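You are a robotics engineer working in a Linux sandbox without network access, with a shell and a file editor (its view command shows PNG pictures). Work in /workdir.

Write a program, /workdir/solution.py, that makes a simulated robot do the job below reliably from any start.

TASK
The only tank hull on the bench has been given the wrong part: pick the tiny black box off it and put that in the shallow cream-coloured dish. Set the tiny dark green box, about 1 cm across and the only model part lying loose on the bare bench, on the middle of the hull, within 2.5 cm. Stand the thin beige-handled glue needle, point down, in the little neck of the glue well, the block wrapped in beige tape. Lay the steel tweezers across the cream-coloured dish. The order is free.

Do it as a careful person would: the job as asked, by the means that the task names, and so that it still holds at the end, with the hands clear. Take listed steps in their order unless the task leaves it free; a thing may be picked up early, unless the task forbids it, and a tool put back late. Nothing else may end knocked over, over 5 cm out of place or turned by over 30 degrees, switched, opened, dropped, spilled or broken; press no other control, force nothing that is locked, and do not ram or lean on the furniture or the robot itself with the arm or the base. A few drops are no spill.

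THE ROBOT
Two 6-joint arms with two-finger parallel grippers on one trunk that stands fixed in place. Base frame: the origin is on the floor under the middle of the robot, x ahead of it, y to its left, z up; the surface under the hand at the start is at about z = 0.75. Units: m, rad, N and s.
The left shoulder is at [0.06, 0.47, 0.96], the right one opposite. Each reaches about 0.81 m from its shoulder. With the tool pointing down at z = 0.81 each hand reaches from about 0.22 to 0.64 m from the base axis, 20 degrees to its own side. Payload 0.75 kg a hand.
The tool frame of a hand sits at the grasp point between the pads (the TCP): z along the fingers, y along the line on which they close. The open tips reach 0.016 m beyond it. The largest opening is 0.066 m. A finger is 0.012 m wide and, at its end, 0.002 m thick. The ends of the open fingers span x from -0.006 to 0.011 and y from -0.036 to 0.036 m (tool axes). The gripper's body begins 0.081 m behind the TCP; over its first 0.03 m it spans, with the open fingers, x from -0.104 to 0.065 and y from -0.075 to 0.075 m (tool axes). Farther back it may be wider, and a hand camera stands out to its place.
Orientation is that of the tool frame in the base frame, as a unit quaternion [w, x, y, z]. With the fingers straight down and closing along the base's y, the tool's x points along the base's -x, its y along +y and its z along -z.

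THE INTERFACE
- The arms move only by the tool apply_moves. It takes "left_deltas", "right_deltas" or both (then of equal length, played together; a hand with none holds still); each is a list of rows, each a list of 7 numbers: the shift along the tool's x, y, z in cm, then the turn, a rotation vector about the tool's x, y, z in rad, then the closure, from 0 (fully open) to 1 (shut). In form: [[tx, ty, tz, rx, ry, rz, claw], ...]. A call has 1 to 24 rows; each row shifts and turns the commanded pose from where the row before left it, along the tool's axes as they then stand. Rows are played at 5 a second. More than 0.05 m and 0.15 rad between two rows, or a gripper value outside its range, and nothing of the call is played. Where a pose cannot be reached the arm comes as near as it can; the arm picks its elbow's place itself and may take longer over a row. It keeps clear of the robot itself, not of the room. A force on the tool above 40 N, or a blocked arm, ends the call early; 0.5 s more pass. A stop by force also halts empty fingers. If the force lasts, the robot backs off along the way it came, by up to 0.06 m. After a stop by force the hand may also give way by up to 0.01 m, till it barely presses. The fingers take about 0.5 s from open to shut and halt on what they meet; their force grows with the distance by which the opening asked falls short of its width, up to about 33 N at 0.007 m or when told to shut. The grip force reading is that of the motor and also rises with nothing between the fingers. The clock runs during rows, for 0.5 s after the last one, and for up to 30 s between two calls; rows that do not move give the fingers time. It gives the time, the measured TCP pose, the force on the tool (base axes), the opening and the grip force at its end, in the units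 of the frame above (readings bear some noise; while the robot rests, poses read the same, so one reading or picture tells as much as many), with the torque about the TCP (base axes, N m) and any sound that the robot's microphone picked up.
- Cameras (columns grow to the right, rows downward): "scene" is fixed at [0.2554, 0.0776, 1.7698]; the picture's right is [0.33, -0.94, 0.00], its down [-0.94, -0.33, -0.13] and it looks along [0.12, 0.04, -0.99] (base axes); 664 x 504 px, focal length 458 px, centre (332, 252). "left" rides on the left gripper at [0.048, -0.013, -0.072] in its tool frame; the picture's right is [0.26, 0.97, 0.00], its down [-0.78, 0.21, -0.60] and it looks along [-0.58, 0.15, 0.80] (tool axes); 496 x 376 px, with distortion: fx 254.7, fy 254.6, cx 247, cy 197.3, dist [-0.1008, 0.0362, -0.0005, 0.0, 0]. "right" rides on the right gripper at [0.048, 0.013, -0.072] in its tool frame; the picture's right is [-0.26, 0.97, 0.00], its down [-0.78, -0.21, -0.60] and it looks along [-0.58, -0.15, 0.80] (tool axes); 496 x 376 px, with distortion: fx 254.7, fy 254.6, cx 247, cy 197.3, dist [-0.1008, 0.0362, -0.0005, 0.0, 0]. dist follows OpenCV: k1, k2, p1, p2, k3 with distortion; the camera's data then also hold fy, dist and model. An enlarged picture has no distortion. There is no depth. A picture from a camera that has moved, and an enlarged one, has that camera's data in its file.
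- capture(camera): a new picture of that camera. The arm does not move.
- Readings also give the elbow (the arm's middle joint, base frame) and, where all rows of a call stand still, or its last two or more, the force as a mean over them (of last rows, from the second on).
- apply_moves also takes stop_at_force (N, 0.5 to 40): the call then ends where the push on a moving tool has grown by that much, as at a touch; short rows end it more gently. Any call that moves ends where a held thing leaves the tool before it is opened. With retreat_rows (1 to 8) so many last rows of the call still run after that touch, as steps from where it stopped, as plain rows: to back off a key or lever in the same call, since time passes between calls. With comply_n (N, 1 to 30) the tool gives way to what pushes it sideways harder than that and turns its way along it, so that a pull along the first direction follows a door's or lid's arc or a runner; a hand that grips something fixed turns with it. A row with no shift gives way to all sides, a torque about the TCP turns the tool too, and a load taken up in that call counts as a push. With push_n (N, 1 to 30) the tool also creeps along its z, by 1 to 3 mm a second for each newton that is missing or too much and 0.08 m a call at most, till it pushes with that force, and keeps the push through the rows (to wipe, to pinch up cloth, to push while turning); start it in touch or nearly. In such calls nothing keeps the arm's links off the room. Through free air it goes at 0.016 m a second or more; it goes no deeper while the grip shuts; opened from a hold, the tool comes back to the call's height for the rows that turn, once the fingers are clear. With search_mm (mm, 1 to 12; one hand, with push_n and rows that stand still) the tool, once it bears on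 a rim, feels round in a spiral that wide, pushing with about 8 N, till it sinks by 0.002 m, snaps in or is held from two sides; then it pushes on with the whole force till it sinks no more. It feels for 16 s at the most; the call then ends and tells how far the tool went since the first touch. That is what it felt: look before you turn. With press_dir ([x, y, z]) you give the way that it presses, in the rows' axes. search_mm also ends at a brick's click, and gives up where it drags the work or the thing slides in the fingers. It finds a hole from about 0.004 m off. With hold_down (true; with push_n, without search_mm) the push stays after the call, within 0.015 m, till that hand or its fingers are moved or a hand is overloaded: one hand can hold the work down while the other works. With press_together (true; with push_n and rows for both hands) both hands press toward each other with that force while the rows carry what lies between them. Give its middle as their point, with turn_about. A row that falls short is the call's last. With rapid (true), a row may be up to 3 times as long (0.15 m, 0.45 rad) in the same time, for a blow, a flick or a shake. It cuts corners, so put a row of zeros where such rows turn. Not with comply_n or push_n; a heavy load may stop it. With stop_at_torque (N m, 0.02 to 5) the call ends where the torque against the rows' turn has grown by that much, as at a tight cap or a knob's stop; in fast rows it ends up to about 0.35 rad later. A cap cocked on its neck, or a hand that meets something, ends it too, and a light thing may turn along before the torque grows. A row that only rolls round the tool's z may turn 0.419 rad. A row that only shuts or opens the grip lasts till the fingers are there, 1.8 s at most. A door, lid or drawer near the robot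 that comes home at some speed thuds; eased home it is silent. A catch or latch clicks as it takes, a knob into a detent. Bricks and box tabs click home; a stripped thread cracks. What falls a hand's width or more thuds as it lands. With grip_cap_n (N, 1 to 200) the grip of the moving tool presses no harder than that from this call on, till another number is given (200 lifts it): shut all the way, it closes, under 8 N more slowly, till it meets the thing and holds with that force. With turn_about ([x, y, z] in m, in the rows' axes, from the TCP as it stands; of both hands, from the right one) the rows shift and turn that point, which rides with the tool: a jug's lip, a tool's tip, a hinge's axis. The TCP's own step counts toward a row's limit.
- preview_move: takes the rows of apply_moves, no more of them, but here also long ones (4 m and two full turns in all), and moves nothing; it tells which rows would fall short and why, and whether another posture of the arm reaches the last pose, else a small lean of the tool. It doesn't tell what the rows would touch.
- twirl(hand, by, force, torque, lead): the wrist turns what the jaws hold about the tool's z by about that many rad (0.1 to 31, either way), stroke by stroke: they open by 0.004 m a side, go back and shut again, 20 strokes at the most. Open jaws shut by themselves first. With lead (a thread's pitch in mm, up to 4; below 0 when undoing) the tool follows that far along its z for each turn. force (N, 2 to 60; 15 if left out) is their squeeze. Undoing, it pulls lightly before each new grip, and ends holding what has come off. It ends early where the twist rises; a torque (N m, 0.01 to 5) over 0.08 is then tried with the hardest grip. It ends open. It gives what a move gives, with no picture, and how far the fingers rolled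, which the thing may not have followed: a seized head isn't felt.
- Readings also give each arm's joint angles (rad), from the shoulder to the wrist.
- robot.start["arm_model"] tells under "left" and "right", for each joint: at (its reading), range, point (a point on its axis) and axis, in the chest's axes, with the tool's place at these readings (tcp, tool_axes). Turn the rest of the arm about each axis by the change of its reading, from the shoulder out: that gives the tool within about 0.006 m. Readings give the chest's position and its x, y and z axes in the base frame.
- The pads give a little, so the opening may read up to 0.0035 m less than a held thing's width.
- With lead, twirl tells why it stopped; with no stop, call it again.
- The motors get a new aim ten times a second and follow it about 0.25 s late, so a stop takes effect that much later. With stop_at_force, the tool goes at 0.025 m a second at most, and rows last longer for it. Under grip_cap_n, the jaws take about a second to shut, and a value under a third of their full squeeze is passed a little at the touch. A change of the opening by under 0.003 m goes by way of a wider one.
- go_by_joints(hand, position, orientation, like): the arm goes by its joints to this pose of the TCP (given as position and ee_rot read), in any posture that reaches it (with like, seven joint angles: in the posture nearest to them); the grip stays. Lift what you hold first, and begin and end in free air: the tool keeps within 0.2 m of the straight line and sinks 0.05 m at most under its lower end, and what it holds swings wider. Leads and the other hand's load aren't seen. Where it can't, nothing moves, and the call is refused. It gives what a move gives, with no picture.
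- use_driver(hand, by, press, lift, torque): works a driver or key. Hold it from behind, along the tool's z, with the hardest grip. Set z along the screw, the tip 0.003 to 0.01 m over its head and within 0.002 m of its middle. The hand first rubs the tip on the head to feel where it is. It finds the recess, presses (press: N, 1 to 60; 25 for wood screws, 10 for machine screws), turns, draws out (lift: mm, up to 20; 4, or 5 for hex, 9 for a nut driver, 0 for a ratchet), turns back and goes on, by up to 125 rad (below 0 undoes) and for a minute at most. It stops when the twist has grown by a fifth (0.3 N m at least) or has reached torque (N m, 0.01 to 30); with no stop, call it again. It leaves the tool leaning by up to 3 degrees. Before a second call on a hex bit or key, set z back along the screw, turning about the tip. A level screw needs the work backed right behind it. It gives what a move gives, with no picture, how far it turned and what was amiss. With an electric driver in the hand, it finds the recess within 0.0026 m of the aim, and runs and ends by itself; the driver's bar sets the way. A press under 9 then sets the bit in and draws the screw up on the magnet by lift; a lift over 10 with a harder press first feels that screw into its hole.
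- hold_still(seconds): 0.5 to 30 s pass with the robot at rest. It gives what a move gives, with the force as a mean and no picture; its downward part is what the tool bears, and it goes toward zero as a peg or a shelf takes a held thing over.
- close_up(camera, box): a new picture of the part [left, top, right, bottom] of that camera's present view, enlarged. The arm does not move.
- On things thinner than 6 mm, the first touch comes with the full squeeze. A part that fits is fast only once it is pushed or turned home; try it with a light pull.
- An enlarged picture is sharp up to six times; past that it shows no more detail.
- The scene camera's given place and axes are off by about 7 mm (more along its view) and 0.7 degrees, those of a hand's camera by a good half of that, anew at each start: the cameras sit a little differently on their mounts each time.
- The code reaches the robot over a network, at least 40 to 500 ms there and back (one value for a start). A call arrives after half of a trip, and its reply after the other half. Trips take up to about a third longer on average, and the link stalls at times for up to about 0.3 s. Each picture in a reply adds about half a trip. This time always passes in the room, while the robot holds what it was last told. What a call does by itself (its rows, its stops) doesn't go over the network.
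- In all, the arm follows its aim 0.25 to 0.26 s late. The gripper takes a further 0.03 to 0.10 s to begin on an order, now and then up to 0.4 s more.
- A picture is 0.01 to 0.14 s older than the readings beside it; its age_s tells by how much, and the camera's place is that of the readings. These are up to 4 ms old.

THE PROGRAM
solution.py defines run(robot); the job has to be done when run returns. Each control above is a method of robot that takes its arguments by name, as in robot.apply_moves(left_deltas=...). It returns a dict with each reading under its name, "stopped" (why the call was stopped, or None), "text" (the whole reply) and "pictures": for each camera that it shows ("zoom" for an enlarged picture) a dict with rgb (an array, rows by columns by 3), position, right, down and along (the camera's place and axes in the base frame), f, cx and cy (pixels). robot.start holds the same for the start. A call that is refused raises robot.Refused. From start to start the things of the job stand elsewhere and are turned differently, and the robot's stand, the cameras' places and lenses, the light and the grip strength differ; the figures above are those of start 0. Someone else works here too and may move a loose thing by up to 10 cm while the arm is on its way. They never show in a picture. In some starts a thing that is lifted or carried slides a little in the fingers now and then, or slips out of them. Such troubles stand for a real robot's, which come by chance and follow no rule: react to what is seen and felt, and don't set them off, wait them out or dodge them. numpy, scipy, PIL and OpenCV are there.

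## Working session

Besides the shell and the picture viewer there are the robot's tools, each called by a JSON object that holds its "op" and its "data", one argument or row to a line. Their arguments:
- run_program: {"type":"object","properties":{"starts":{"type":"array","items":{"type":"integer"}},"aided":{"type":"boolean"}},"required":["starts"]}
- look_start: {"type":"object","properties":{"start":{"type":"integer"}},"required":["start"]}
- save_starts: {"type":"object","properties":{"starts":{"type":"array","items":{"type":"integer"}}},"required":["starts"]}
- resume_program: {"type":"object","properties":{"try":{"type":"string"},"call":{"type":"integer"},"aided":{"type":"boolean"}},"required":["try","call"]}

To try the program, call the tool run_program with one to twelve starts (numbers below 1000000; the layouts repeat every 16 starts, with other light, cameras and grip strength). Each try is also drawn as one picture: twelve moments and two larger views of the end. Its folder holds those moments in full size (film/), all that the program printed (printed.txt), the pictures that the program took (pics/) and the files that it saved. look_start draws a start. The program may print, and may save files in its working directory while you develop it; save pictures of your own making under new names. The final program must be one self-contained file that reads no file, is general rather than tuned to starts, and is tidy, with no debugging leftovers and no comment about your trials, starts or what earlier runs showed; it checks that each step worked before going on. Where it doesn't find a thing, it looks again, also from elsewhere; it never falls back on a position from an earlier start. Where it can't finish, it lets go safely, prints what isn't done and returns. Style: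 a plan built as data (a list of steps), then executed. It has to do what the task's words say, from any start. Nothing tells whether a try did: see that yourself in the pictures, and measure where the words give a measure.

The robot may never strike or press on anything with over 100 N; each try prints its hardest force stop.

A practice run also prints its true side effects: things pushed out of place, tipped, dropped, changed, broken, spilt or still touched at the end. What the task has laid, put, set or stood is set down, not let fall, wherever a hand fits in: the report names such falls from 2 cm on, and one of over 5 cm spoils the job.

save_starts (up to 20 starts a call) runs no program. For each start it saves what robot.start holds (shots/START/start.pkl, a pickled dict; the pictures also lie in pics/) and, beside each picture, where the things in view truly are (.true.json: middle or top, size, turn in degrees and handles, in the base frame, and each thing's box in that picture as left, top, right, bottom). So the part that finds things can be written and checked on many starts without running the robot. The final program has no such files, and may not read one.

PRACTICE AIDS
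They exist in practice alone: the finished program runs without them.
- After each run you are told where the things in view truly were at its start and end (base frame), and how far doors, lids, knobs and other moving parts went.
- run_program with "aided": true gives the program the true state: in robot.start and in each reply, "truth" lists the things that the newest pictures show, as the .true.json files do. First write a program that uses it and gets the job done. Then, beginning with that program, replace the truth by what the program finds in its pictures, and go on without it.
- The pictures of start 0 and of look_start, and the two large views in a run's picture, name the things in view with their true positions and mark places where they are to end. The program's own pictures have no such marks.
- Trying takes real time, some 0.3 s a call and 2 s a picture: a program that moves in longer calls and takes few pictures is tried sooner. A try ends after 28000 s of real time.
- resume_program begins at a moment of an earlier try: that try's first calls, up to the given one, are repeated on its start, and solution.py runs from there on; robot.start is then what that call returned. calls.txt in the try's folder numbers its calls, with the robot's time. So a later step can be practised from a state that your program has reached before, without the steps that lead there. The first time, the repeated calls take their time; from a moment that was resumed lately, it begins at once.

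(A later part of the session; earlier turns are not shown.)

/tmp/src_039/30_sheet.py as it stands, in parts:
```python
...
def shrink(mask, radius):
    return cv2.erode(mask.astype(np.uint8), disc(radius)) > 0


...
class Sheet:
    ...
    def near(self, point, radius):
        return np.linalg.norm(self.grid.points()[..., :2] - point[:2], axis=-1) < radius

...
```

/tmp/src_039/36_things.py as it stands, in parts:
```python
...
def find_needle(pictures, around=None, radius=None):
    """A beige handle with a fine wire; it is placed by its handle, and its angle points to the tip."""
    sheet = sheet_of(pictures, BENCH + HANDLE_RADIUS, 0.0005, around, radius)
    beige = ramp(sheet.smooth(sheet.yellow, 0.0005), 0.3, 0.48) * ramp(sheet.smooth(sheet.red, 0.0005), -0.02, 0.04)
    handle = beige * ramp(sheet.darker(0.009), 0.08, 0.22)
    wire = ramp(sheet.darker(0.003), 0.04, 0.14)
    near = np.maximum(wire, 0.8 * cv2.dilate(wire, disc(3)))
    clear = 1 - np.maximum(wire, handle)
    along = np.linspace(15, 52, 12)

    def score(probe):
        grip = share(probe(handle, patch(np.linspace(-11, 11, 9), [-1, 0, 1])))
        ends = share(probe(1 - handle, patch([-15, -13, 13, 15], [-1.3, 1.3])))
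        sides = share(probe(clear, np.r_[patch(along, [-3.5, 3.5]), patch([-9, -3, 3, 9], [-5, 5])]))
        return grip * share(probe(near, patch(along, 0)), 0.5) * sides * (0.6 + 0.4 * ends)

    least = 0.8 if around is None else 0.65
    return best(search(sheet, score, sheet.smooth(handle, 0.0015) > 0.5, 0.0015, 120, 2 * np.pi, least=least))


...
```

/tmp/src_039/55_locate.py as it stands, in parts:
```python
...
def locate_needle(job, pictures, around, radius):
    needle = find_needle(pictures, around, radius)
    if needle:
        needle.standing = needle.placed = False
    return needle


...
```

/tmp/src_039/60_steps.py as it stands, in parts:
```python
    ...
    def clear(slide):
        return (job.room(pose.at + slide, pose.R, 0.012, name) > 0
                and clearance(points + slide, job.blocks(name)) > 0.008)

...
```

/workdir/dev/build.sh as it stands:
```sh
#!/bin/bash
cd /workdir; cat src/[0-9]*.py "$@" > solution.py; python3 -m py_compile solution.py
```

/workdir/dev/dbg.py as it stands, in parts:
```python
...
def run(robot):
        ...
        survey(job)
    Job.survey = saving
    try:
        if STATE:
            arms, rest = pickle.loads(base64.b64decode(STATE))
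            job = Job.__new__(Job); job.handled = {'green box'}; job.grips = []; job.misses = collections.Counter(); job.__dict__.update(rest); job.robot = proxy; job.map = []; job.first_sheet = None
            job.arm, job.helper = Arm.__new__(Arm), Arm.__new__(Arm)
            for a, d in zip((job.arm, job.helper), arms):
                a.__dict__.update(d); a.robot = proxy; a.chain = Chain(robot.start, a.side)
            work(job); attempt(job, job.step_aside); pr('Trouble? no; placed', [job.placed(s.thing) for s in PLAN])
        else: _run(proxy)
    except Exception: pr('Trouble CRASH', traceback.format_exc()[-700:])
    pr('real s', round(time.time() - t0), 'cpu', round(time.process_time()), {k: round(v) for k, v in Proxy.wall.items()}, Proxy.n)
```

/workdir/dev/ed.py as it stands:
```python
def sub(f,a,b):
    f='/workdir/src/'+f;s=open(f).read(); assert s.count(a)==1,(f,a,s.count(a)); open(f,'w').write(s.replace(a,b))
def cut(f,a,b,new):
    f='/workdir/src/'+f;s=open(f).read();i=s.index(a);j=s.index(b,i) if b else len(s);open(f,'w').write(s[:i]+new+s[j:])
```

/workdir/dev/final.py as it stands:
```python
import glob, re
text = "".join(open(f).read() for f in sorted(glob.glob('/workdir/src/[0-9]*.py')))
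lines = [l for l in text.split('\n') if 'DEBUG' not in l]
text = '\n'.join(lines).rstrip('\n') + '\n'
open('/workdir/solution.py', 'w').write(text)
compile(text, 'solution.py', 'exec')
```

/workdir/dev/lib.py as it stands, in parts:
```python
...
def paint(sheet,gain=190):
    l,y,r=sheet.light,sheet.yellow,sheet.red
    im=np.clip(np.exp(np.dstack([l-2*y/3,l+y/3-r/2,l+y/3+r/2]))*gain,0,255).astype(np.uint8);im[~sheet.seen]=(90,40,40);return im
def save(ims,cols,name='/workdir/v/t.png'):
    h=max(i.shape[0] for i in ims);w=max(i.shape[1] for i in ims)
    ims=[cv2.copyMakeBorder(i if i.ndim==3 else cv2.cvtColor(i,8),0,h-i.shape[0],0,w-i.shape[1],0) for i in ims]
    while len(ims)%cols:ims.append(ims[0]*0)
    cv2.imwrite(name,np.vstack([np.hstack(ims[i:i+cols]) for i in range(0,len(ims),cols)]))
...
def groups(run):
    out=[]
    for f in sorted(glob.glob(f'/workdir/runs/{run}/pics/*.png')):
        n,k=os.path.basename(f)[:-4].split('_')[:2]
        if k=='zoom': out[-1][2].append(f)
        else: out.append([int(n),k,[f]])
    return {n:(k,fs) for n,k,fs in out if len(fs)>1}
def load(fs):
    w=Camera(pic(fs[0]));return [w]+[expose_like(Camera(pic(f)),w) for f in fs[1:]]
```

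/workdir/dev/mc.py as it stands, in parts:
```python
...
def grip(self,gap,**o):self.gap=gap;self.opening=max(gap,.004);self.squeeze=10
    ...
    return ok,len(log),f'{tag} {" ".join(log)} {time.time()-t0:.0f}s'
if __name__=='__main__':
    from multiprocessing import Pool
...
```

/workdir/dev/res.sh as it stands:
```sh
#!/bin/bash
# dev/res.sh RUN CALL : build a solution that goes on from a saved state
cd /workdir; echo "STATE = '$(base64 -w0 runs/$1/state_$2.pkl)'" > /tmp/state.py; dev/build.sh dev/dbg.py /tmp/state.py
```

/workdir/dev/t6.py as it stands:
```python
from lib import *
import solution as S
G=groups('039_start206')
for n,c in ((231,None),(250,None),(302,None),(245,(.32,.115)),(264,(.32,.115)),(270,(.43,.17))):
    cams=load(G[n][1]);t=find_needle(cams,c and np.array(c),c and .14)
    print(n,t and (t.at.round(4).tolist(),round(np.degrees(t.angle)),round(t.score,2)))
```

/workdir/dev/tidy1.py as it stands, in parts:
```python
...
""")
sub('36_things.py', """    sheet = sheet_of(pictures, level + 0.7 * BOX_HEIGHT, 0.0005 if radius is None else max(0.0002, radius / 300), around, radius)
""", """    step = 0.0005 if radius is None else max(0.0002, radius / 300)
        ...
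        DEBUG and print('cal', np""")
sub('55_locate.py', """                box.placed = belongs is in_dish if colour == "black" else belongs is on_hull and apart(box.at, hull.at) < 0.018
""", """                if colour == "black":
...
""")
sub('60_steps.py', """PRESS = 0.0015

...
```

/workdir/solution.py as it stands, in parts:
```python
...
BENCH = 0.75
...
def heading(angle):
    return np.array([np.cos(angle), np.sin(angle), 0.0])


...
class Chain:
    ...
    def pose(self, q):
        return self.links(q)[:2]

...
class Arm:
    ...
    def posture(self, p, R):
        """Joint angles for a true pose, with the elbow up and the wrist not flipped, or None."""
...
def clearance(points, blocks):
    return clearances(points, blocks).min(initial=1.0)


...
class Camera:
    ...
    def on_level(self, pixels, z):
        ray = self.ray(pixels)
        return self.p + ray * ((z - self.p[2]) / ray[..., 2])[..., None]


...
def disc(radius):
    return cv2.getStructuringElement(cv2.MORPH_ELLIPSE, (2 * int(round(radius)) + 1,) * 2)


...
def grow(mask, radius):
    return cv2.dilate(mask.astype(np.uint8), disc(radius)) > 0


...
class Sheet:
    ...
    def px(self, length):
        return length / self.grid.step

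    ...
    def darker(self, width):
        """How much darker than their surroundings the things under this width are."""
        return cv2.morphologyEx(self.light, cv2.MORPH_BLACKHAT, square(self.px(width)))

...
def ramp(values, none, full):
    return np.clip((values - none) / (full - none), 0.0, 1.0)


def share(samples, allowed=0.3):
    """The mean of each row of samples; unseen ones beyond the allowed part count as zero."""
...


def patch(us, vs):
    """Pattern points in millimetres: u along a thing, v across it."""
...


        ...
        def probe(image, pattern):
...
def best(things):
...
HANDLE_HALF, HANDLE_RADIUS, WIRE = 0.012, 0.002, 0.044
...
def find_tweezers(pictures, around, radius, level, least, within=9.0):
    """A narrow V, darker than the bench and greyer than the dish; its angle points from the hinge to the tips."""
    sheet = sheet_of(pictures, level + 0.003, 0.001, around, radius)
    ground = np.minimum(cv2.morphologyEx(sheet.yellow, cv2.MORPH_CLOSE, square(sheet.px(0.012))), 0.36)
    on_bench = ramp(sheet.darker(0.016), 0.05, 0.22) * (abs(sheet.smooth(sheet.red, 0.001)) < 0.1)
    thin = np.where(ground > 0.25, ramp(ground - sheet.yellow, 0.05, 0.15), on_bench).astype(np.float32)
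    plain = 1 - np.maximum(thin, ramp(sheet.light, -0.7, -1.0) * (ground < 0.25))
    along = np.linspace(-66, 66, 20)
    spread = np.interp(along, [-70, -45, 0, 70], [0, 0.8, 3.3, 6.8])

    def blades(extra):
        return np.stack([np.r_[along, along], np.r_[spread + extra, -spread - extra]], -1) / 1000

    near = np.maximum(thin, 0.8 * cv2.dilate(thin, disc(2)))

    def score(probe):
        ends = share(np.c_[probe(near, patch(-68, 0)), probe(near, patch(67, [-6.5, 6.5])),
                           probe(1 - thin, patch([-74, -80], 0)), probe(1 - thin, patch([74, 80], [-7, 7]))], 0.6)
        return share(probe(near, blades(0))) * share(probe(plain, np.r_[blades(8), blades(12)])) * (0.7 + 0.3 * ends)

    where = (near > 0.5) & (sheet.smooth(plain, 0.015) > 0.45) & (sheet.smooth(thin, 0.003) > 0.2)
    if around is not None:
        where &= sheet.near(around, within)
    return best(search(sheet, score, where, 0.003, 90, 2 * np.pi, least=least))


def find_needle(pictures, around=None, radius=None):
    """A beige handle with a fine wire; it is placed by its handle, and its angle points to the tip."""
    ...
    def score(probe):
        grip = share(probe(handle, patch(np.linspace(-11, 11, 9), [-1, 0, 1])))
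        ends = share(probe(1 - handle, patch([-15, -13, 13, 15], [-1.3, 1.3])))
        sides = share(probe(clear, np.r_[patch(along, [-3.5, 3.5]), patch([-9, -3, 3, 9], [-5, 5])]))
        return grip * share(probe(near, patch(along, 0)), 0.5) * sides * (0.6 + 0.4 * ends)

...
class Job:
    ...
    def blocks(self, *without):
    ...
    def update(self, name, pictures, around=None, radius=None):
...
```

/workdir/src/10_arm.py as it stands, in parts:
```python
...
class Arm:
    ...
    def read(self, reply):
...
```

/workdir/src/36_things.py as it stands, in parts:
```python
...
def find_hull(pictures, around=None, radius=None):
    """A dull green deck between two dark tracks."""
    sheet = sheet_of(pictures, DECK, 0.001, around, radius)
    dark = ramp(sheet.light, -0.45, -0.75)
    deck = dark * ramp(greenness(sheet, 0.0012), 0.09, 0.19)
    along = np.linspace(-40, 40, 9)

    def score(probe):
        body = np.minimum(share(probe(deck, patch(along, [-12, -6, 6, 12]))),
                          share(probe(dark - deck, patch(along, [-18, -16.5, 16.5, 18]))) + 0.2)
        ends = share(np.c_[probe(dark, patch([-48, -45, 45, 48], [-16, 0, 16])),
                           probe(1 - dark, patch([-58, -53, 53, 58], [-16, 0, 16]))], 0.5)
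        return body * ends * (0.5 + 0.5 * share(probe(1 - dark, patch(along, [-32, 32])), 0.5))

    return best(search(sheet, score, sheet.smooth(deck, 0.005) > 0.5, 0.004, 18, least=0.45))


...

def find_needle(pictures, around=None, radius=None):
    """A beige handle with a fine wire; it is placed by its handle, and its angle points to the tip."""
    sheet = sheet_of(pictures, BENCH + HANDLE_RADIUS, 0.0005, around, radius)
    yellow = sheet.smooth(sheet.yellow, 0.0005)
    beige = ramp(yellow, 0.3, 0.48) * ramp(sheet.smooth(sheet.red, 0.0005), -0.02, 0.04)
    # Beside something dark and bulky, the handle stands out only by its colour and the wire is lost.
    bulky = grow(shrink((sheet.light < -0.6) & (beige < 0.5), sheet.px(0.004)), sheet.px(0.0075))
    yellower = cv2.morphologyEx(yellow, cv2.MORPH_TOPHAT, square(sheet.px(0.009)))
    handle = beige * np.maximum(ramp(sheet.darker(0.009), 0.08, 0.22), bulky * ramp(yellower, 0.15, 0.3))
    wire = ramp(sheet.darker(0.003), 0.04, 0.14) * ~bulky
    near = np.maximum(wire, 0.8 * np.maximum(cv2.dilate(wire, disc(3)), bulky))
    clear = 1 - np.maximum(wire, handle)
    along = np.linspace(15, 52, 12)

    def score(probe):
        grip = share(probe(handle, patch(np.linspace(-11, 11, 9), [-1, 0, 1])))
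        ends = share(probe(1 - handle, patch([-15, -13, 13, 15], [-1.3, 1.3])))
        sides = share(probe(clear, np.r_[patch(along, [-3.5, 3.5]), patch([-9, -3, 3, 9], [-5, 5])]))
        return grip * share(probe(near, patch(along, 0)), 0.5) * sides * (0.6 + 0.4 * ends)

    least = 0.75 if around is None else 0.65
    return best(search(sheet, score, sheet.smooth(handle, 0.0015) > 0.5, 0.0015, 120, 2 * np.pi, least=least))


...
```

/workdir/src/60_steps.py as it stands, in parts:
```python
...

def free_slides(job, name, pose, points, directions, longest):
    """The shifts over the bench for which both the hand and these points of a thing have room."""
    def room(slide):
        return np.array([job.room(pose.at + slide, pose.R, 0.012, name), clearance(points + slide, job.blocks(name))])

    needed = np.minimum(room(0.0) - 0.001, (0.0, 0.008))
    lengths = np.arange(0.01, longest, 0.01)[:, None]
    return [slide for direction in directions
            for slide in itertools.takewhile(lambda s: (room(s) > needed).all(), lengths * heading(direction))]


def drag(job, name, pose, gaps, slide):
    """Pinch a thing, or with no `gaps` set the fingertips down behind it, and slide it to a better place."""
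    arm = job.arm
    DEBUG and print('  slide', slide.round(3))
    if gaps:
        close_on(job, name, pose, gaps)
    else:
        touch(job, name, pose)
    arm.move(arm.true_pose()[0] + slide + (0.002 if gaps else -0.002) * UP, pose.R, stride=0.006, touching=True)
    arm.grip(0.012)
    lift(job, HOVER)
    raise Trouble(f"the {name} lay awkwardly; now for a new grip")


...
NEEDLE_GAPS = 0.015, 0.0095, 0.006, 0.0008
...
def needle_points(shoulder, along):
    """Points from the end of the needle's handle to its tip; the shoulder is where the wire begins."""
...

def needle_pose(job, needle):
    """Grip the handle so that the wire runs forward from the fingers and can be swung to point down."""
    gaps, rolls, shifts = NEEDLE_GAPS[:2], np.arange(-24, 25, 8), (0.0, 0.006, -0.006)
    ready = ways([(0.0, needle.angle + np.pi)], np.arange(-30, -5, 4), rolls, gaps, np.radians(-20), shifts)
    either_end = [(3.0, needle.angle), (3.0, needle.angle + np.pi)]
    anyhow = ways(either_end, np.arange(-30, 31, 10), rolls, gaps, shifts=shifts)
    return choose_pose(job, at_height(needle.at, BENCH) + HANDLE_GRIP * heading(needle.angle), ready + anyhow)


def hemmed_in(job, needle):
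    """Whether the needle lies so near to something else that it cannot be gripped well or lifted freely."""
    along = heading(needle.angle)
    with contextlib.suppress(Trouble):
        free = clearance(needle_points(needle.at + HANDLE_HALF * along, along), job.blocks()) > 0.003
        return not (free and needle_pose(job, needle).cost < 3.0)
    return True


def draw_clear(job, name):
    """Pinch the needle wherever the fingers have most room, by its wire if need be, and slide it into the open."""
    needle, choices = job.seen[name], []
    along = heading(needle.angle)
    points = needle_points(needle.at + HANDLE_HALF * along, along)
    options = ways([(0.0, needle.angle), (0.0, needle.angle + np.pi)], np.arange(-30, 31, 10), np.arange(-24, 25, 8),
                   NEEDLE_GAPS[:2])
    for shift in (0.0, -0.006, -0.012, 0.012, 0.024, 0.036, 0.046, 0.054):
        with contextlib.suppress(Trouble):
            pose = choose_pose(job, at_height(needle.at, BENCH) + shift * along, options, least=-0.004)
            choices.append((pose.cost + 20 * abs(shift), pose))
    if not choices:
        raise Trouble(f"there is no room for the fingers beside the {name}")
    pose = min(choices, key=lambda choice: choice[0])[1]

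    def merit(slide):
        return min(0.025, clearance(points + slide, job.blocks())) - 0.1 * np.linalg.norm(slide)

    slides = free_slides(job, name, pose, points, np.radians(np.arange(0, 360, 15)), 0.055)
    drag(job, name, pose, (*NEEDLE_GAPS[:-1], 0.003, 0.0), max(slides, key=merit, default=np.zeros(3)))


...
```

```bash
cd /workdir/dev; export OMP_NUM_THREADS=1; python3 - <<'EOF'
from ed import *
cut('60_steps.py', 'def free_slides(', 'def drag(', '''def free_slides(job, name, pose, points, directions, longest):
    """The shifts over the bench, within reach, for which both the hand and these points of a thing have room."""
    def room(slide):
        return np.array([job.room(pose.at + slide, pose.R, 0.012, name), clearance(points + slide, job.blocks(name))])

    def free(slide):
        return (room(slide) > needed).all() and job.arm.posture(pose.at + slide, pose.R) is not None

    needed = np.minimum(room(0.0) - 0.001, (0.0, 0.008))
    lengths = np.arange(0.01, longest, 0.01)[:, None]
    return [slide for direction in directions for slide in itertools.takewhile(free, lengths * heading(direction))]


''')
sub('60_steps.py', '''        free = clearance(needle_points(needle.at + HANDLE_HALF * along, along), job.blocks()) > 0.003
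        return not (free and needle_pose(job, needle).cost < 3.0)
''', '''        needle_pose(job, needle)
        return clearance(needle_points(needle.at + HANDLE_HALF * along, along), job.blocks()) < 0.003
''')
sub('60_steps.py', "it cannot be gripped well or lifted freely", "it cannot be gripped or lifted freely")
sub('60_steps.py', '''    slides = free_slides(job, name, pose, points, np.radians(np.arange(0, 360, 15)), 0.055)
    drag(job, name, pose, (*NEEDLE_GAPS[:-1], 0.003, 0.0), max(slides, key=merit, default=np.zeros(3)))
''', '''    slides = free_slides(job, name, pose, points, np.radians(np.arange(0, 360, 15)), 0.075)
    slide = max(slides, key=merit, default=np.zeros(3))
    if merit(slide) > merit(np.zeros(3)):
        drag(job, name, pose, (*NEEDLE_GAPS[:-1], 0.003, 0.0), slide)
''')
EOF
python3 final.py; python3 mc.py needle "[56,82,194,98,70,96,116]" all; python3 mc.py tweezers "[88,201]" all
cat > t7.py <<'EOF'
from lib import *
import solution as S, inspect
src=inspect.getsource(S.find_needle).replace("        return grip *","        if len(grip)==125:k=np.argmax(grip*sides*share(probe(near, patch(along, 0)), 0.5)*(.6+.4*ends));LAST[:]=[grip[k],share(probe(near, patch(along, 0)), 0.5)[k],sides[k],ends[k]];ALL.append(np.round(LAST,2))\n        return grip *").replace("least=least","least=.3").replace("    least =","    IM[:]=[paint(sheet),handle,near,clear,bulky*1.]\n    least =")
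LAST=[];ALL=[];IM=[];S.__dict__.update(LAST=LAST,ALL=ALL,IM=IM,paint=paint);exec(src,S.__dict__)
G=groups('039_start206');ims=[]
for n,c in ((250,(.366,.15)),(245,(.37,.15)),(264,(.37,.15))):
    cams=load(G[n][1]);ALL.clear();t=S.find_needle(cams,np.array(c),.06)
    print(n,t and (t.at.round(4).tolist(),round(np.degrees(t.angle)),round(t.score,2)),ALL[3])
    ims+=[IM[0]]+[(np.clip(a,0,1)*255).astype(np.uint8) for a in IM[1:]]
save([cv2.resize(i,None,fx=1.3,fy=1.3) for i in ims],5)
EOF
python3 t7.py
```

```text
ok   56 L8 [0.4, 0.124] 128 reach 0.485 128/0/-16(3.7,s2) 3s
ok   82 L2 [0.417, 0.087] 67 reach 0.524 247/20/8(0.7,s24) slid[ 17. -10.] 67/-30/-16(4.4,s2) 7s
ok   194 L2 [0.416, 0.094] 71 reach 0.518 251/0/8(0.4,s23) slid[ 7. -7.] 251/-6/8(4.0,s8) 6s
ok   98 L2 [0.416, 0.085] 56 reach 0.524 56/0/-16(0.6,s24) slid[19. -5.] 236/-6/16(2.7,s7) 4s
ok   70 L6 [0.351, 0.036] 86 reach 0.522 86/-30/16(6.3,s8) 5s
ok   96 L0 [0.355, 0.043] 94 reach 0.519 274/30/-24(7.1,s2) 5s
ok   116 L4 [0.374, 0.101] 126 reach 0.484 306/10/0(3.2,s2) 2s
needle {(True, False): 4, (True, True): 3}
FAIL 88 L8 [0.666, 0.054] 250 reach 0.735 the hand does not reach the tweezers 23s
ok   201 L9 [0.61, 0.03] 25 reach 0.704 RAKE336/40/-24(10.6,s25) slid[ 10. 100.] 297/35/0(2.3,s40) slid[-63.  49.] 102/-30/0(0.9,s0) 46s
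tweezers {(False, False): 1, (True, True): 1}
250 ([0.3631, 0.1466, 0.752], 88, 0.72) [0.82 0.88 1.   1.  ]
245 ([0.369, 0.1524, 0.752], 91, 0.73) [0.88 0.83 1.   1.  ]
264 ([0.3667, 0.1478, 0.752], 89, 0.72) [0.81 0.88 1.   0.97]
```

View /workdir/v/t.png

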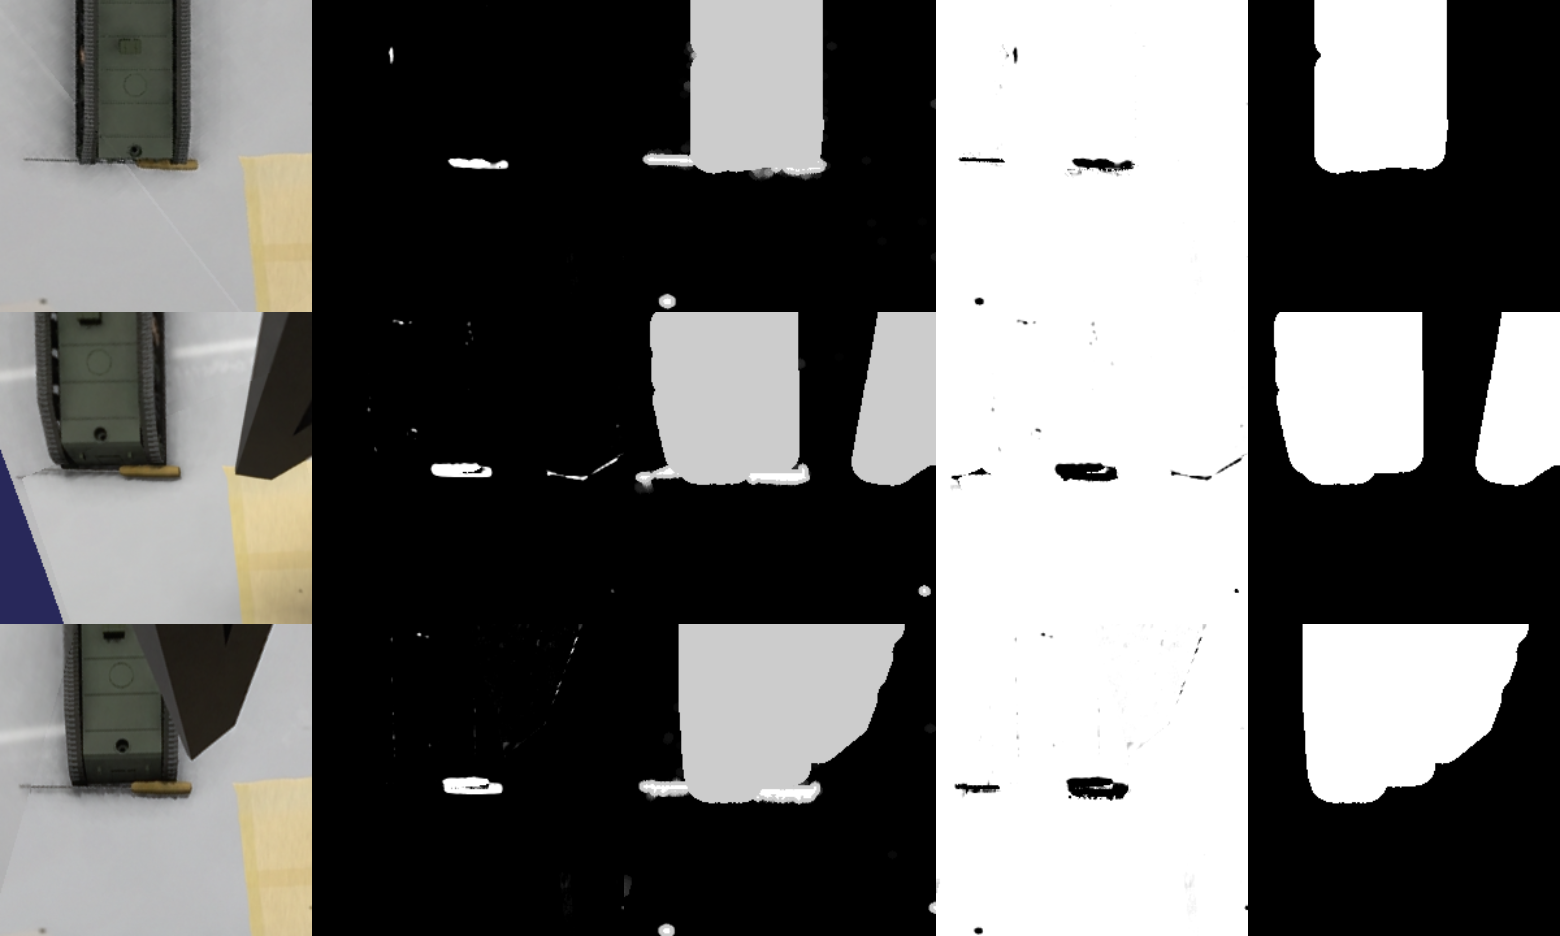

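```bash
cd /workdir/dev; export OMP_NUM_THREADS=1; python3 - <<'EOF'
from ed import *
sub('36_things.py', '''    handle = beige * np.maximum(ramp(sheet.darker(0.009), 0.08, 0.22), bulky * ramp(yellower, 0.15, 0.3))
''', '''    by_colour = grow(bulky, sheet.px(0.004)) * ramp(yellower, 0.15, 0.3)
    handle = beige * np.maximum(ramp(sheet.darker(0.009), 0.08, 0.22), by_colour)
''')
sub('36_things.py', "near = np.maximum(wire, 0.8 * np.maximum(cv2.dilate(wire, disc(3)), bulky))", "near = np.maximum(np.maximum(wire, 0.8 * cv2.dilate(wire, disc(3))), 0.88 * bulky).astype(np.float32)")
EOF
python3 final.py; python3 t6.py; cat > t8.py <<'EOF'
from lib import *
import solution as S, inspect
src=inspect.getsource(S.find_needle).replace("least=least","least=.4,most=3").replace("return best(","return (")
exec(src,S.__dict__)
def one(a):
    run,n,k,fs=a;cams=load(fs)
    if k=='scene':r=S.find_needle(cams)
    else:
        c=cams[1].on_level(cams[1].rgb.shape[1::-1]/np.array(2.),BENCH);r=S.find_needle(cams,c,.14)
    return run,n,k,[(t.at[:2].round(3).tolist(),round(np.degrees(t.angle)),round(t.score,2)) for t in r]
if __name__=='__main__':
    from multiprocessing import Pool
    jobs=[]
    for d in sorted(glob.glob('/workdir/runs/03[579]_start*')):
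        run=os.path.basename(d);G=groups(run);sc=[n for n in G if G[n][0]=='scene'];le=[n for n in G if G[n][0]=='left']
        if len(sc)<3:continue
        for n in [sc[1],sc[-1]]+(le[6:20] if run=='039_start206' else le[-1:]+le[:1]):jobs.append((run,n,*G[n]))
    with Pool(2) as p:
        res=p.map(one,jobs,1)
    pickle.dump(res,open('/tmp/t8.pkl','wb'))
    true=collections.defaultdict(list)
    for run,n,k,r in res:
        for at,a,s in r:
            if abs(at[0]-.32)<.03 and (abs(at[1]-.115)<.03 or abs(at[1]-.165)<.03) and abs(a-90)<8:true[k].append(s)
            elif s>.5:print(run,n,k,at,a,s)
    for k,v in true.items():print(k,len(v),sorted(v)[:8])
EOF
time python3 t8.py
```

```text
231 ([0.3066, 0.1061, 0.752], 90, 0.94)
250 ([0.3631, 0.1462, 0.752], 88, 0.77)
302 ([0.3631, 0.1461, 0.752], 88, 0.77)
245 ([0.3691, 0.1524, 0.752], 91, 0.83)
264 ([0.3673, 0.1484, 0.752], 89, 0.86)
270 ([0.3707, 0.148, 0.752], 90, 0.81)
035_start100 63 scene [0.303, 0.001] 91 0.64
035_start100 63 scene [0.303, 0.05] 269 0.52
035_start100 296 scene [0.303, 0.001] 91 0.6
035_start100 296 scene [0.303, 0.039] 268 0.51
035_start100 296 scene [0.303, 0.048] 270 0.51
035_start100 239 left [0.306, 0.039] 251 0.55
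035_start101 60 scene [0.302, 0.031] 239 0.65
035_start101 60 scene [0.433, -0.117] 90 0.62
035_start101 333 scene [0.302, 0.031] 238 0.66
035_start101 333 scene [0.299, -0.031] 239 0.63
035_start101 333 scene [0.433, -0.117] 90 0.62
035_start101 275 left [0.303, 0.033] 247 0.61
035_start101 275 left [0.312, 0.051] 192 0.6
035_start102 60 scene [0.302, 0.047] 236 0.63
035_start102 60 scene [0.307, 0.052] 209 0.62
035_start102 273 scene [0.302, 0.047] 236 0.62
035_start102 273 scene [0.306, 0.052] 210 0.62
035_start102 273 scene [0.305, 0.03] 211 0.61
035_start102 218 left [0.304, 0.047] 247 0.6
035_start102 218 left [0.311, 0.049] 191 0.54
035_start102 72 left [0.293, 0.045] 331 0.55
035_start103 64 scene [0.314, 0.059] 231 0.63
035_start103 64 scene [0.311, 0.001] 112 0.61
035_start103 340 scene [0.312, 0.057] 239 0.64
035_start103 340 scene [0.311, -0.009] 243 0.62
035_start103 340 scene [0.311, 0.002] 112 0.6
035_start103 285 left [0.301, 0.032] 239 0.59
035_start103 285 left [0.304, 0.05] 237 0.58
035_start105 63 scene [0.374, 0.064] 25 0.52
035_start105 63 scene [0.438, -0.094] 96 0.52
035_start105 346 scene [0.374, 0.064] 25 0.53
035_start105 346 scene [0.438, -0.095] 96 0.52
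035_start105 292 left [0.391, 0.056] 32 0.67
035_start105 292 left [0.365, 0.05] 176 0.6
035_start106 63 scene [0.443, -0.11] 90 0.52
035_start106 63 scene [0.316, 0.039] 201 0.51
035_start106 334 scene [0.443, -0.11] 90 0.53
035_start106 334 scene [0.316, 0.039] 201 0.51
035_start106 279 left [0.29, 0.033] 241 0.63
035_start106 279 left [0.293, 0.053] 240 0.53
035_start107 63 scene [0.331, -0.02] 83 0.55
035_start107 63 scene [0.341, -0.047] 300 0.55
035_start107 302 scene [0.34, -0.046] 300 0.54
035_start107 302 scene [0.294, 0.051] 207 0.54
035_start107 302 scene [0.331, -0.02] 83 0.54
035_start107 244 left [0.306, 0.049] 246 0.59
035_start107 244 left [0.305, 0.033] 249 0.58
035_start108 65 scene [0.304, 0.096] 244 0.67
035_start108 65 scene [0.302, 0.032] 233 0.66
035_start108 283 scene [0.304, 0.096] 244 0.66
035_start108 283 scene [0.436, -0.048] 92 0.66
035_start108 283 scene [0.302, 0.032] 232 0.65
035_start108 228 left [0.302, 0.105] 243 0.62
035_start108 228 left [0.309, 0.106] 196 0.55
035_start136 60 scene [0.314, 0.048] 236 0.6
035_start136 60 scene [0.444, -0.097] 93 0.6
035_start136 334 scene [0.314, 0.048] 239 0.61
035_start136 334 scene [0.31, -0.019] 244 0.6
035_start136 334 scene [0.444, -0.095] 88 0.59
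035_start136 281 left [0.302, 0.05] 246 0.6
035_start136 281 left [0.299, 0.031] 246 0.54
035_start152 63 scene [0.296, -0.005] 232 0.67
035_start152 63 scene [0.301, 0.033] 207 0.58
035_start152 305 scene [0.296, -0.005] 233 0.67
035_start152 305 scene [0.298, 0.057] 244 0.61
035_start152 305 scene [0.299, 0.019] 140 0.57
035_start152 251 left [0.303, 0.051] 246 0.56
035_start152 251 left [0.301, 0.035] 246 0.55
037_start109 60 scene [0.335, -0.007] 83 0.51
037_start109 279 scene [0.335, -0.007] 83 0.52
037_start109 279 scene [0.29, -0.0] 90 0.51
037_start109 226 left [0.3, 0.049] 247 0.58
037_start110 64 scene [0.305, -0.009] 89 0.69
037_start110 64 scene [0.305, 0.023] 269 0.55
037_start110 285 scene [0.305, -0.009] 89 0.68
037_start110 285 scene [0.306, 0.034] 270 0.58
037_start110 285 scene [0.305, 0.0] 90 0.57
037_start110 232 left [0.304, 0.04] 246 0.57
037_start110 232 left [0.302, 0.03] 252 0.56
037_start111 60 scene [0.291, 0.06] 236 0.64
037_start111 60 scene [0.296, 0.065] 215 0.62
037_start111 294 scene [0.292, 0.061] 235 0.64
037_start111 294 scene [0.296, 0.066] 209 0.63
037_start111 294 scene [0.288, -0.006] 235 0.6
037_start111 242 left [0.298, 0.049] 241 0.57
037_start111 242 left [0.304, 0.052] 194 0.56
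037_start112 61 scene [0.3, 0.046] 241 0.59
037_start112 61 scene [0.298, -0.017] 244 0.55
037_start112 303 scene [0.301, 0.045] 244 0.59
037_start112 303 scene [0.298, -0.017] 243 0.56
037_start112 303 scene [0.305, 0.051] 207 0.54
037_start112 235 left [0.31, 0.057] 194 0.56
037_start112 235 left [0.304, 0.01] 90 0.53
037_start113 63 scene [0.356, -0.022] 296 0.51
037_start113 298 scene [0.356, -0.022] 296 0.51
037_start113 246 left [0.311, 0.041] 240 0.54
037_start113 246 left [0.319, 0.058] 204 0.53
037_start114 215 left [0.409, 0.095] 100 0.59
037_start114 215 left [0.228, 0.064] 49 0.55
037_start121 63 scene [0.301, 0.044] 230 0.63
037_start121 63 scene [0.369, 0.051] 180 0.57
037_start121 355 scene [0.301, 0.044] 230 0.63
037_start121 355 scene [0.363, 0.049] 176 0.57
037_start121 355 scene [0.438, -0.106] 93 0.55
037_start121 296 left [0.397, 0.009] 27 0.73
037_start121 296 left [0.379, 0.052] 22 0.69
037_start137 370 scene [0.339, 0.027] 182 0.53
037_start137 314 left [0.243, 0.093] 118 0.94
037_start137 314 left [0.297, 0.005] 138 0.66
037_start137 314 left [0.299, 0.043] 205 0.56
037_start168 60 scene [0.301, -0.014] 265 0.63
037_start168 60 scene [0.435, -0.103] 92 0.59
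037_start168 360 scene [0.301, -0.014] 265 0.61
037_start168 360 scene [0.435, -0.103] 92 0.59
037_start168 360 scene [0.302, 0.042] 241 0.57
037_start168 308 left [0.251, 0.107] 113 0.99
037_start168 308 left [0.307, 0.013] 129 0.61
037_start168 308 left [0.307, 0.045] 245 0.57
037_start184 58 scene [0.303, 0.038] 224 0.61
037_start184 58 scene [0.298, -0.022] 257 0.6
037_start184 312 scene [0.298, -0.022] 257 0.6
037_start184 312 scene [0.303, 0.038] 224 0.6
037_start184 312 scene [0.297, -0.03] 248 0.56
037_start184 256 left [0.293, 0.032] 247 0.6
037_start184 256 left [0.295, 0.05] 245 0.6
039_start200 63 scene [0.304, 0.045] 243 0.65
039_start200 63 scene [0.435, -0.095] 88 0.63
039_start200 342 scene [0.304, 0.045] 243 0.65
039_start200 342 scene [0.435, -0.095] 88 0.63
039_start200 342 scene [0.301, -0.019] 232 0.62
039_start200 282 left [0.302, 0.049] 239 0.62
039_start200 282 left [0.308, 0.053] 195 0.56
039_start201 304 left [0.382, 0.052] 8 0.72
039_start201 304 left [0.396, 0.007] 30 0.69
039_start202 63 scene [0.313, 0.008] 93 0.54
039_start202 63 scene [0.312, 0.053] 271 0.54
039_start202 303 scene [0.313, 0.008] 93 0.53
039_start202 303 scene [0.312, 0.053] 271 0.53
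039_start202 246 left [0.295, 0.056] 236 0.63
039_start202 246 left [0.291, 0.039] 243 0.61
039_start203 63 scene [0.319, -0.035] 294 0.59
039_start203 63 scene [0.409, -0.102] 96 0.56
039_start203 301 scene [0.276, -0.019] 217 0.62
039_start203 301 scene [0.319, -0.035] 294 0.58
039_start203 301 scene [0.409, -0.102] 95 0.56
039_start203 243 left [0.305, 0.051] 240 0.61
039_start203 243 left [0.303, 0.008] 130 0.53
039_start204 63 scene [0.285, 0.046] 89 0.6
039_start204 63 scene [0.42, -0.039] 90 0.53
039_start204 283 scene [0.285, 0.046] 89 0.58
039_start204 283 scene [0.421, -0.039] 93 0.56
039_start204 283 scene [0.332, 0.024] 297 0.51
039_start204 225 left [0.309, 0.104] 201 0.57
039_start204 225 left [0.303, 0.101] 249 0.56
039_start205 63 scene [0.299, 0.053] 237 0.59
039_start205 63 scene [0.297, -0.008] 240 0.59
039_start205 303 scene [0.299, 0.054] 237 0.62
039_start205 303 scene [0.297, -0.007] 238 0.6
039_start205 303 scene [0.294, -0.013] 228 0.59
039_start205 244 left [0.192, 0.044] 39 0.66
039_start205 244 left [0.293, 0.045] 245 0.61
039_start206 63 scene [0.294, 0.046] 204 0.57
039_start206 63 scene [0.329, -0.024] 83 0.56
039_start206 509 scene [0.363, 0.146] 88 0.77
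039_start206 509 scene [0.294, 0.046] 204 0.57
039_start206 509 scene [0.329, -0.024] 83 0.56
039_start206 221 left [0.506, 0.318] 68 0.56
039_start206 245 left [0.369, 0.153] 91 0.84
039_start206 245 left [0.208, 0.051] 38 0.71
039_start206 245 left [0.2, 0.04] 69 0.57
039_start206 264 left [0.367, 0.148] 90 0.87
039_start206 264 left [0.295, 0.019] 256 0.64
039_start206 264 left [0.296, 0.01] 117 0.63
039_start206 270 left [0.371, 0.148] 89 0.83
039_start206 273 left [0.366, 0.148] 83 0.77
039_start206 273 left [0.292, 0.022] 250 0.66
039_start206 273 left [0.294, -0.025] 245 0.64
039_start206 276 left [0.37, 0.148] 89 0.9
039_start206 276 left [0.337, 0.044] 130 0.56
039_start206 282 left [0.347, -0.048] 300 0.67
039_start206 282 left [0.343, -0.035] 294 0.59
039_start206 282 left [0.543, -0.022] 143 0.56
039_start207 60 scene [0.294, -0.028] 281 0.66
039_start207 60 scene [0.296, -0.021] 240 0.66
039_start207 283 scene [0.296, -0.021] 240 0.65
039_start207 283 scene [0.294, -0.029] 281 0.65
039_start207 283 scene [0.299, -0.008] 112 0.61
039_start207 224 left [0.295, 0.026] 247 0.66
039_start207 224 left [0.296, 0.041] 239 0.56
039_start208 65 scene [0.35, -0.041] 297 0.51
039_start208 240 left [0.299, 0.056] 247 0.57
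039_start208 240 left [0.297, 0.039] 249 0.55
scene 30 [0.89, 0.9, 0.9, 0.9, 0.91, 0.91, 0.91, 0.91]
left 32 [0.44, 0.51, 0.58, 0.68, 0.72, 0.91, 0.92, 0.92]
real	1m54.787s
user	3m11.583s
sys	0m32.792s
```

```bash
cd /workdir/dev; export OMP_NUM_THREADS=1; python3 - <<'EOF'
from ed import *
sub('36_things.py', "def find_needle(pictures, around=None, radius=None):", "def find_needle(pictures, around=None, radius=None, hull=None):")
sub('36_things.py', '''    # Beside something dark and bulky, the handle stands out only by its colour and the wire is lost.
    bulky = grow(shrink((sheet.light < -0.6) & (beige < 0.5), sheet.px(0.004)), sheet.px(0.0075))
''', '''    # Beside the dark hull, the handle stands out only by its colour and the wire is lost.
    dark = (sheet.light < -0.6) & (beige < 0.5) & (sheet.near(hull.at, 0.065) if hull else False)
    bulky = grow(shrink(dark, sheet.px(0.004)), sheet.px(0.0075))
''')
sub('36_things.py', "least = 0.75 if around is None else 0.65", "least = 0.72 if around is None else 0.65")
sub('55_locate.py', "needle = find_needle(pictures, around, radius)", 'needle = find_needle(pictures, around, radius, job.seen.get("hull"))')
s=open('t8.py').read()
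s=s.replace("    if k=='scene':r=S.find_needle(cams)","    h=Thing(at=np.array([.425,.22 if int(run[9:])%16 in(4,12) else .17]))\n    if k=='scene':r=S.find_needle(cams,hull=h)").replace("c,.14)","c,.14,h)").replace("s>.5:","s>.54:")
open('t8.py','w').write(s)
EOF
python3 final.py; time python3 t8.py
```

```text
035_start100 63 scene [0.303, 0.001] 91 0.64
035_start100 296 scene [0.303, 0.001] 91 0.6
035_start105 292 left [0.365, 0.05] 176 0.62
035_start107 63 scene [0.331, -0.02] 83 0.55
037_start110 64 scene [0.305, -0.009] 89 0.69
037_start110 64 scene [0.306, 0.034] 270 0.56
037_start110 285 scene [0.305, -0.009] 90 0.68
037_start110 285 scene [0.306, 0.034] 270 0.58
037_start110 285 scene [0.305, 0.023] 269 0.55
037_start114 215 left [0.409, 0.095] 100 0.59
037_start121 63 scene [0.363, 0.049] 176 0.59
037_start121 63 scene [0.37, 0.051] 180 0.55
037_start121 355 scene [0.363, 0.049] 176 0.57
037_start121 296 left [0.368, 0.048] 175 0.6
037_start121 296 left [0.29, 0.034] 274 0.59
037_start137 314 left [0.243, 0.093] 118 0.94
037_start168 60 scene [0.3, -0.014] 89 0.62
037_start168 60 scene [0.301, 0.041] 270 0.55
037_start168 360 scene [0.3, -0.014] 89 0.6
037_start168 308 left [0.251, 0.107] 113 0.99
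039_start201 304 left [0.29, 0.026] 276 0.59
039_start201 304 left [0.36, 0.046] 176 0.56
039_start203 63 scene [0.319, -0.035] 294 0.59
039_start203 301 scene [0.319, -0.035] 294 0.58
039_start204 63 scene [0.285, 0.045] 89 0.56
039_start204 283 scene [0.284, 0.046] 89 0.55
039_start206 63 scene [0.329, -0.024] 83 0.56
039_start206 509 scene [0.363, 0.146] 88 0.77
039_start206 509 scene [0.329, -0.024] 83 0.56
039_start206 245 left [0.369, 0.153] 91 0.84
039_start206 264 left [0.367, 0.148] 90 0.87
039_start206 270 left [0.371, 0.148] 89 0.83
039_start206 273 left [0.366, 0.148] 83 0.77
039_start206 273 left [0.292, -0.036] 281 0.57
039_start206 276 left [0.37, 0.148] 89 0.9
039_start206 282 left [0.543, -0.022] 143 0.56
scene 30 [0.89, 0.9, 0.9, 0.9, 0.91, 0.91, 0.91, 0.91]
left 34 [0.44, 0.51, 0.54, 0.58, 0.61, 0.68, 0.72, 0.91]
real	2m0.528s
user	3m19.840s
sys	0m35.735s
```

```bash
cd /workdir/dev; python3 - <<'EOF'
from ed import *
sub('36_things.py', "least = 0.72 if", "least = 0.8 if")
EOF
cd ..; dev/build.sh dev/dbg.py
```

```text
(no output)
```

{"op": "run_program", "data": {
  "starts": [206,201]
}}

```text
start 206: the program ran to its end; ended at 490 s after 289 calls; force stops 0; side effects: none; picture: runs/041_start206/film.png
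truly, at the start (base frame, m): glue needle middle [0.32, 0.136, 0.752], turned 0.0 degrees; taped glue well middle [0.327, 0.0, 0.769], turned -90.0 degrees; stowage box middle [0.43, 0.17, 0.765], turned -90.0 degrees; dish flaps top [0.46, 0.342, 0.751], turned -82.0 degrees; stowage box middle [0.419, 0.271, 0.751], turned -68.0 degrees; glue-stained reject hull middle [0.43, 0.17, 0.759], turned 0.0 degrees; steel tweezers middle [0.66, 0.236, 0.754], turned 167.0 degrees; taped flap dish middle [0.46, 0.342, 0.756], turned -82.0 degrees; lid middle [0.474, -0.002, 0.868], turned 70.0 degrees; black dipping cap middle [0.274, 0.023, 0.754], turned -90.0 degrees; lid middle [0.5, 0.05, 0.878], turned -134.0 degrees; hook dish middle [0.261, -0.063, 0.757], turned -90.0 degrees; glue bottle middle [0.474, -0.002, 0.811], turned 70.0 degrees; hatch cover middle [0.395, -0.06, 0.752], turned -50.0 degrees; wheel dish middle [0.407, -0.079, 0.757], turned -90.0 degrees; spare wheel middle [0.423, -0.055, 0.753], turned -90.0 degrees
truly, at the end (base frame, m): glue needle middle [0.326, 0.0, 0.788], turned 22.0 degrees; taped glue well middle [0.327, 0.0, 0.769], turned -90.0 degrees; stowage box middle [0.449, 0.323, 0.753], turned 165.0 degrees; dish flaps top [0.461, 0.345, 0.751], turned -82.0 degrees; stowage box middle [0.424, 0.171, 0.765], turned -90.0 degrees; glue-stained reject hull middle [0.427, 0.17, 0.759], turned 0.0 degrees; steel tweezers middle [0.461, 0.347, 0.766], turned -164.0 degrees; taped flap dish middle [0.461, 0.345, 0.756], turned -82.0 degrees; counting scale middle [0.31, -0.68, 0.759], turned -87.0 degrees; reject bin middle [0.555, -0.47, 0.813], turned -90.0 degrees; counting scale tare button middle [0.227, -0.739, 0.769],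 slid to -0.0 (shut 0.0, open 0.002); hatch dish middle [0.286, -0.221, 0.757], turned -90.0 degrees; masking tape middle [0.605, -0.32, 0.762], turned -90.0 degrees
truly, parts that move: counting scale tare button slides from 0 (shut) to 2 (open) mm: -0 at the start, -0 to -0 on the way, -0 at the end; dial turns from 0 (shut) to 355 (open) degrees: 0 at the start, 0 to 0 on the way, 0 at the end; tweezer arm turns from 0 (shut) to 6 (open) degrees: -0 at the start, -0 to 6.1 on the way, -0 at the end

start 201: the program ran to its end; ended at 469 s after 287 calls; force stops 0; side effects: none; picture: runs/041_start201/film.png
truly, at the start (base frame, m): glue needle middle [0.32, 0.136, 0.752], turned 0.0 degrees; taped glue well middle [0.356, 0.043, 0.769], turned 4.0 degrees; stowage box middle [0.43, 0.17, 0.765], turned -90.0 degrees; dish flaps top [0.475, 0.369, 0.751], turned -158.0 degrees; glue-stained reject hull middle [0.43, 0.17, 0.759], turned 0.0 degrees; steel tweezers middle [0.641, 0.094, 0.754], turned 14.0 degrees; taped flap dish middle [0.475, 0.369, 0.756], turned -158.0 degrees; lid middle [0.474, -0.002, 0.868], turned 70.0 degrees; black dipping cap middle [0.274, 0.023, 0.754], turned -90.0 degrees; lid middle [0.5, 0.05, 0.878], turned -134.0 degrees; hook dish middle [0.261, -0.062, 0.757], turned -90.0 degrees; glue bottle middle [0.474, -0.002, 0.811], turned 70.0 degrees; glue remover bottle middle [0.5, 0.05, 0.816], turned -134.0 degrees; wheel dish middle [0.407, -0.079, 0.757], turned -90.0 degrees; spare wheel middle [0.423, -0.055, 0.753], turned -90.0 degrees; spare wheel middle [0.45, 0.35, 0.753], turned -158.0 degrees
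truly, at the end (base frame, m): glue needle middle [0.347, 0.045, 0.789], turned 21.0 degrees; taped glue well middle [0.356, 0.043, 0.769], turned 4.0 degrees; stowage box middle [0.455, 0.374, 0.753], turned 164.0 degrees; dish flaps top [0.476, 0.367, 0.751], turned -159.0 degrees; stowage box middle [0.434, 0.168, 0.765], turned -91.0 degrees; glue-stained reject hull middle [0.433, 0.17, 0.759], turned 0.0 degrees; steel tweezers middle [0.478, 0.371, 0.766], turned 165.0 degrees; taped flap dish middle [0.476, 0.367, 0.756], turned -159.0 degrees; counting scale middle [0.31, -0.68, 0.759], turned -87.0 degrees; reject bin middle [0.555, -0.47, 0.813], turned -90.0 degrees; counting scale tare button middle [0.227, -0.739, 0.769], slid to -0.0 (shut 0.0, open 0.002); work lamp plug middle [0.553, -0.74, 0.86], turned 90.0 degrees; hatch dish middle [0.286, -0.22, 0.757], turned -90.0 degrees; masking tape middle [0.605, -0.32, 0.762], turned -90.0 degrees
truly, parts that move: dial turns from 0 (shut) to 355 (open) degrees: 0 at the start, 0 to 0 on the way, 0 at the end; tweezer arm turns from 0 (shut) to 6 (open) degrees: -0 at the start, -0 to 6.1 on the way, -0 at the end; counting scale tare button slides from 0 (shut) to 2 (open) mm: -0 at the start, -0 to -0 on the way, -0 at the end
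```

```bash
cd /workdir; grep -h "see needle\|slide\|Trouble\|-- call" runs/041_start206/full.txt; echo; grep -h "see tweezers\|slide\|Trouble\|-- call" runs/041_start201/full.txt; echo; sed -n 228,240p runs/039_start206/calls.txt | tr '\n' ';'; echo; grep -n "capture" runs/039_start201/calls.txt | sed -n 26,36p | tr '\n' ';'; ls runs/039_start201/pics | grep "scene.png\|left.png" | tr '\n' ' '; ls runs/041_start206/*.pkl runs/041_start201/*.pkl
```

```text
-- call 49
  see needle ([0.3108, 0.1115, 0.752], 90, 0.94, False)
-- call 102
  see needle ([0.3108, 0.1115, 0.752], 90, 0.95, False)
-- call 160
  see needle ([0.3108, 0.1115, 0.752], 90, 0.95, False)
-- call 211
  see needle ([0.3108, 0.1115, 0.752], 90, 0.95, False)
  see needle ([0.3108, 0.111, 0.752], 90, 0.99, False)
-- call 275
  see needle None

-- call 49
  see tweezers ([0.6316, 0.0965, 0.753], 13, 0.96, False)
-- call 101
  see tweezers ([0.6316, 0.0965, 0.753], 13, 0.96, False)
-- call 151
  see tweezers ([0.6315, 0.0965, 0.753], 13, 0.96, False)
  see tweezers ([0.6276, 0.095, 0.753], 13, 1.0, False)
-- call 209
  see tweezers ([0.4716, 0.366, 0.766], 166, 0.8, np.True_)
-- call 273
  see tweezers ([0.4716, 0.366, 0.766], 166, 0.8, np.True_)

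228 385.9 s close_up;229 398.7 s apply_moves;230 404.4 s apply_moves;231 405.6 s apply_moves;232 405.8 s capture;233 406.0 s close_up;234 409.3 s apply_moves;235 409.4 s capture;236 409.6 s close_up;237 412.3 s apply_moves;238 412.5 s capture;239 412.7 s close_up;240 414.8 s apply_moves;
150:150 242.3 s capture;154:154 249.5 s capture;196:196 341.2 s capture;208:208 381.1 s capture;220:220 419.5 s capture;232:232 455.3 s capture;244:244 490.0 s capture;256:256 527.0 s capture;269:269 550.9 s capture;302:302 602.8 s capture;305:305 607.5 s capture;000_left.png 000_scene.png 004_scene.png 016_left.png 018_left.png 021_left.png 023_left.png 026_left.png 028_left.png 032_left.png 035_left.png 037_left.png 040_left.png 042_left.png 045_left.png 047_left.png 063_scene.png 078_left.png 105_left.png 115_left.png 118_scene.png 131_left.png 160_left.png 175_left.png 179_scene.png 226_scene.png 239_scene.png 252_scene.png 265_scene.png 278_scene.png 291_scene.png 304_left.png 365_scene.png runs/041_start201/state_101.pkl
runs/041_start201/state_151.pkl
runs/041_start201/state_209.pkl
runs/041_start201/state_273.pkl
runs/041_start201/state_49.pkl
runs/041_start206/state_102.pkl
runs/041_start206/state_160.pkl
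runs/041_start206/state_211.pkl
runs/041_start206/state_275.pkl
runs/041_start206/state_49.pkl
```

```bash
cd /workdir; sed -n 214,221p runs/039_start206/calls.txt | tr '\n' ';'; sed -i 's/a.chain = Chain(robot.start, a.side)$/a.chain = Chain(robot.start, a.side); a.read(robot.start); a.by_joints(a.q + a.bias)/' dev/dbg.py; dev/res.sh 041_start206 211
```

```text
214 374.2 s capture;215 374.4 s close_up;216 376.2 s apply_moves;217 381.9 s apply_moves;218 383.8 s apply_moves;219 383.9 s capture;220 384.1 s close_up;221 384.4 s close_up;
```

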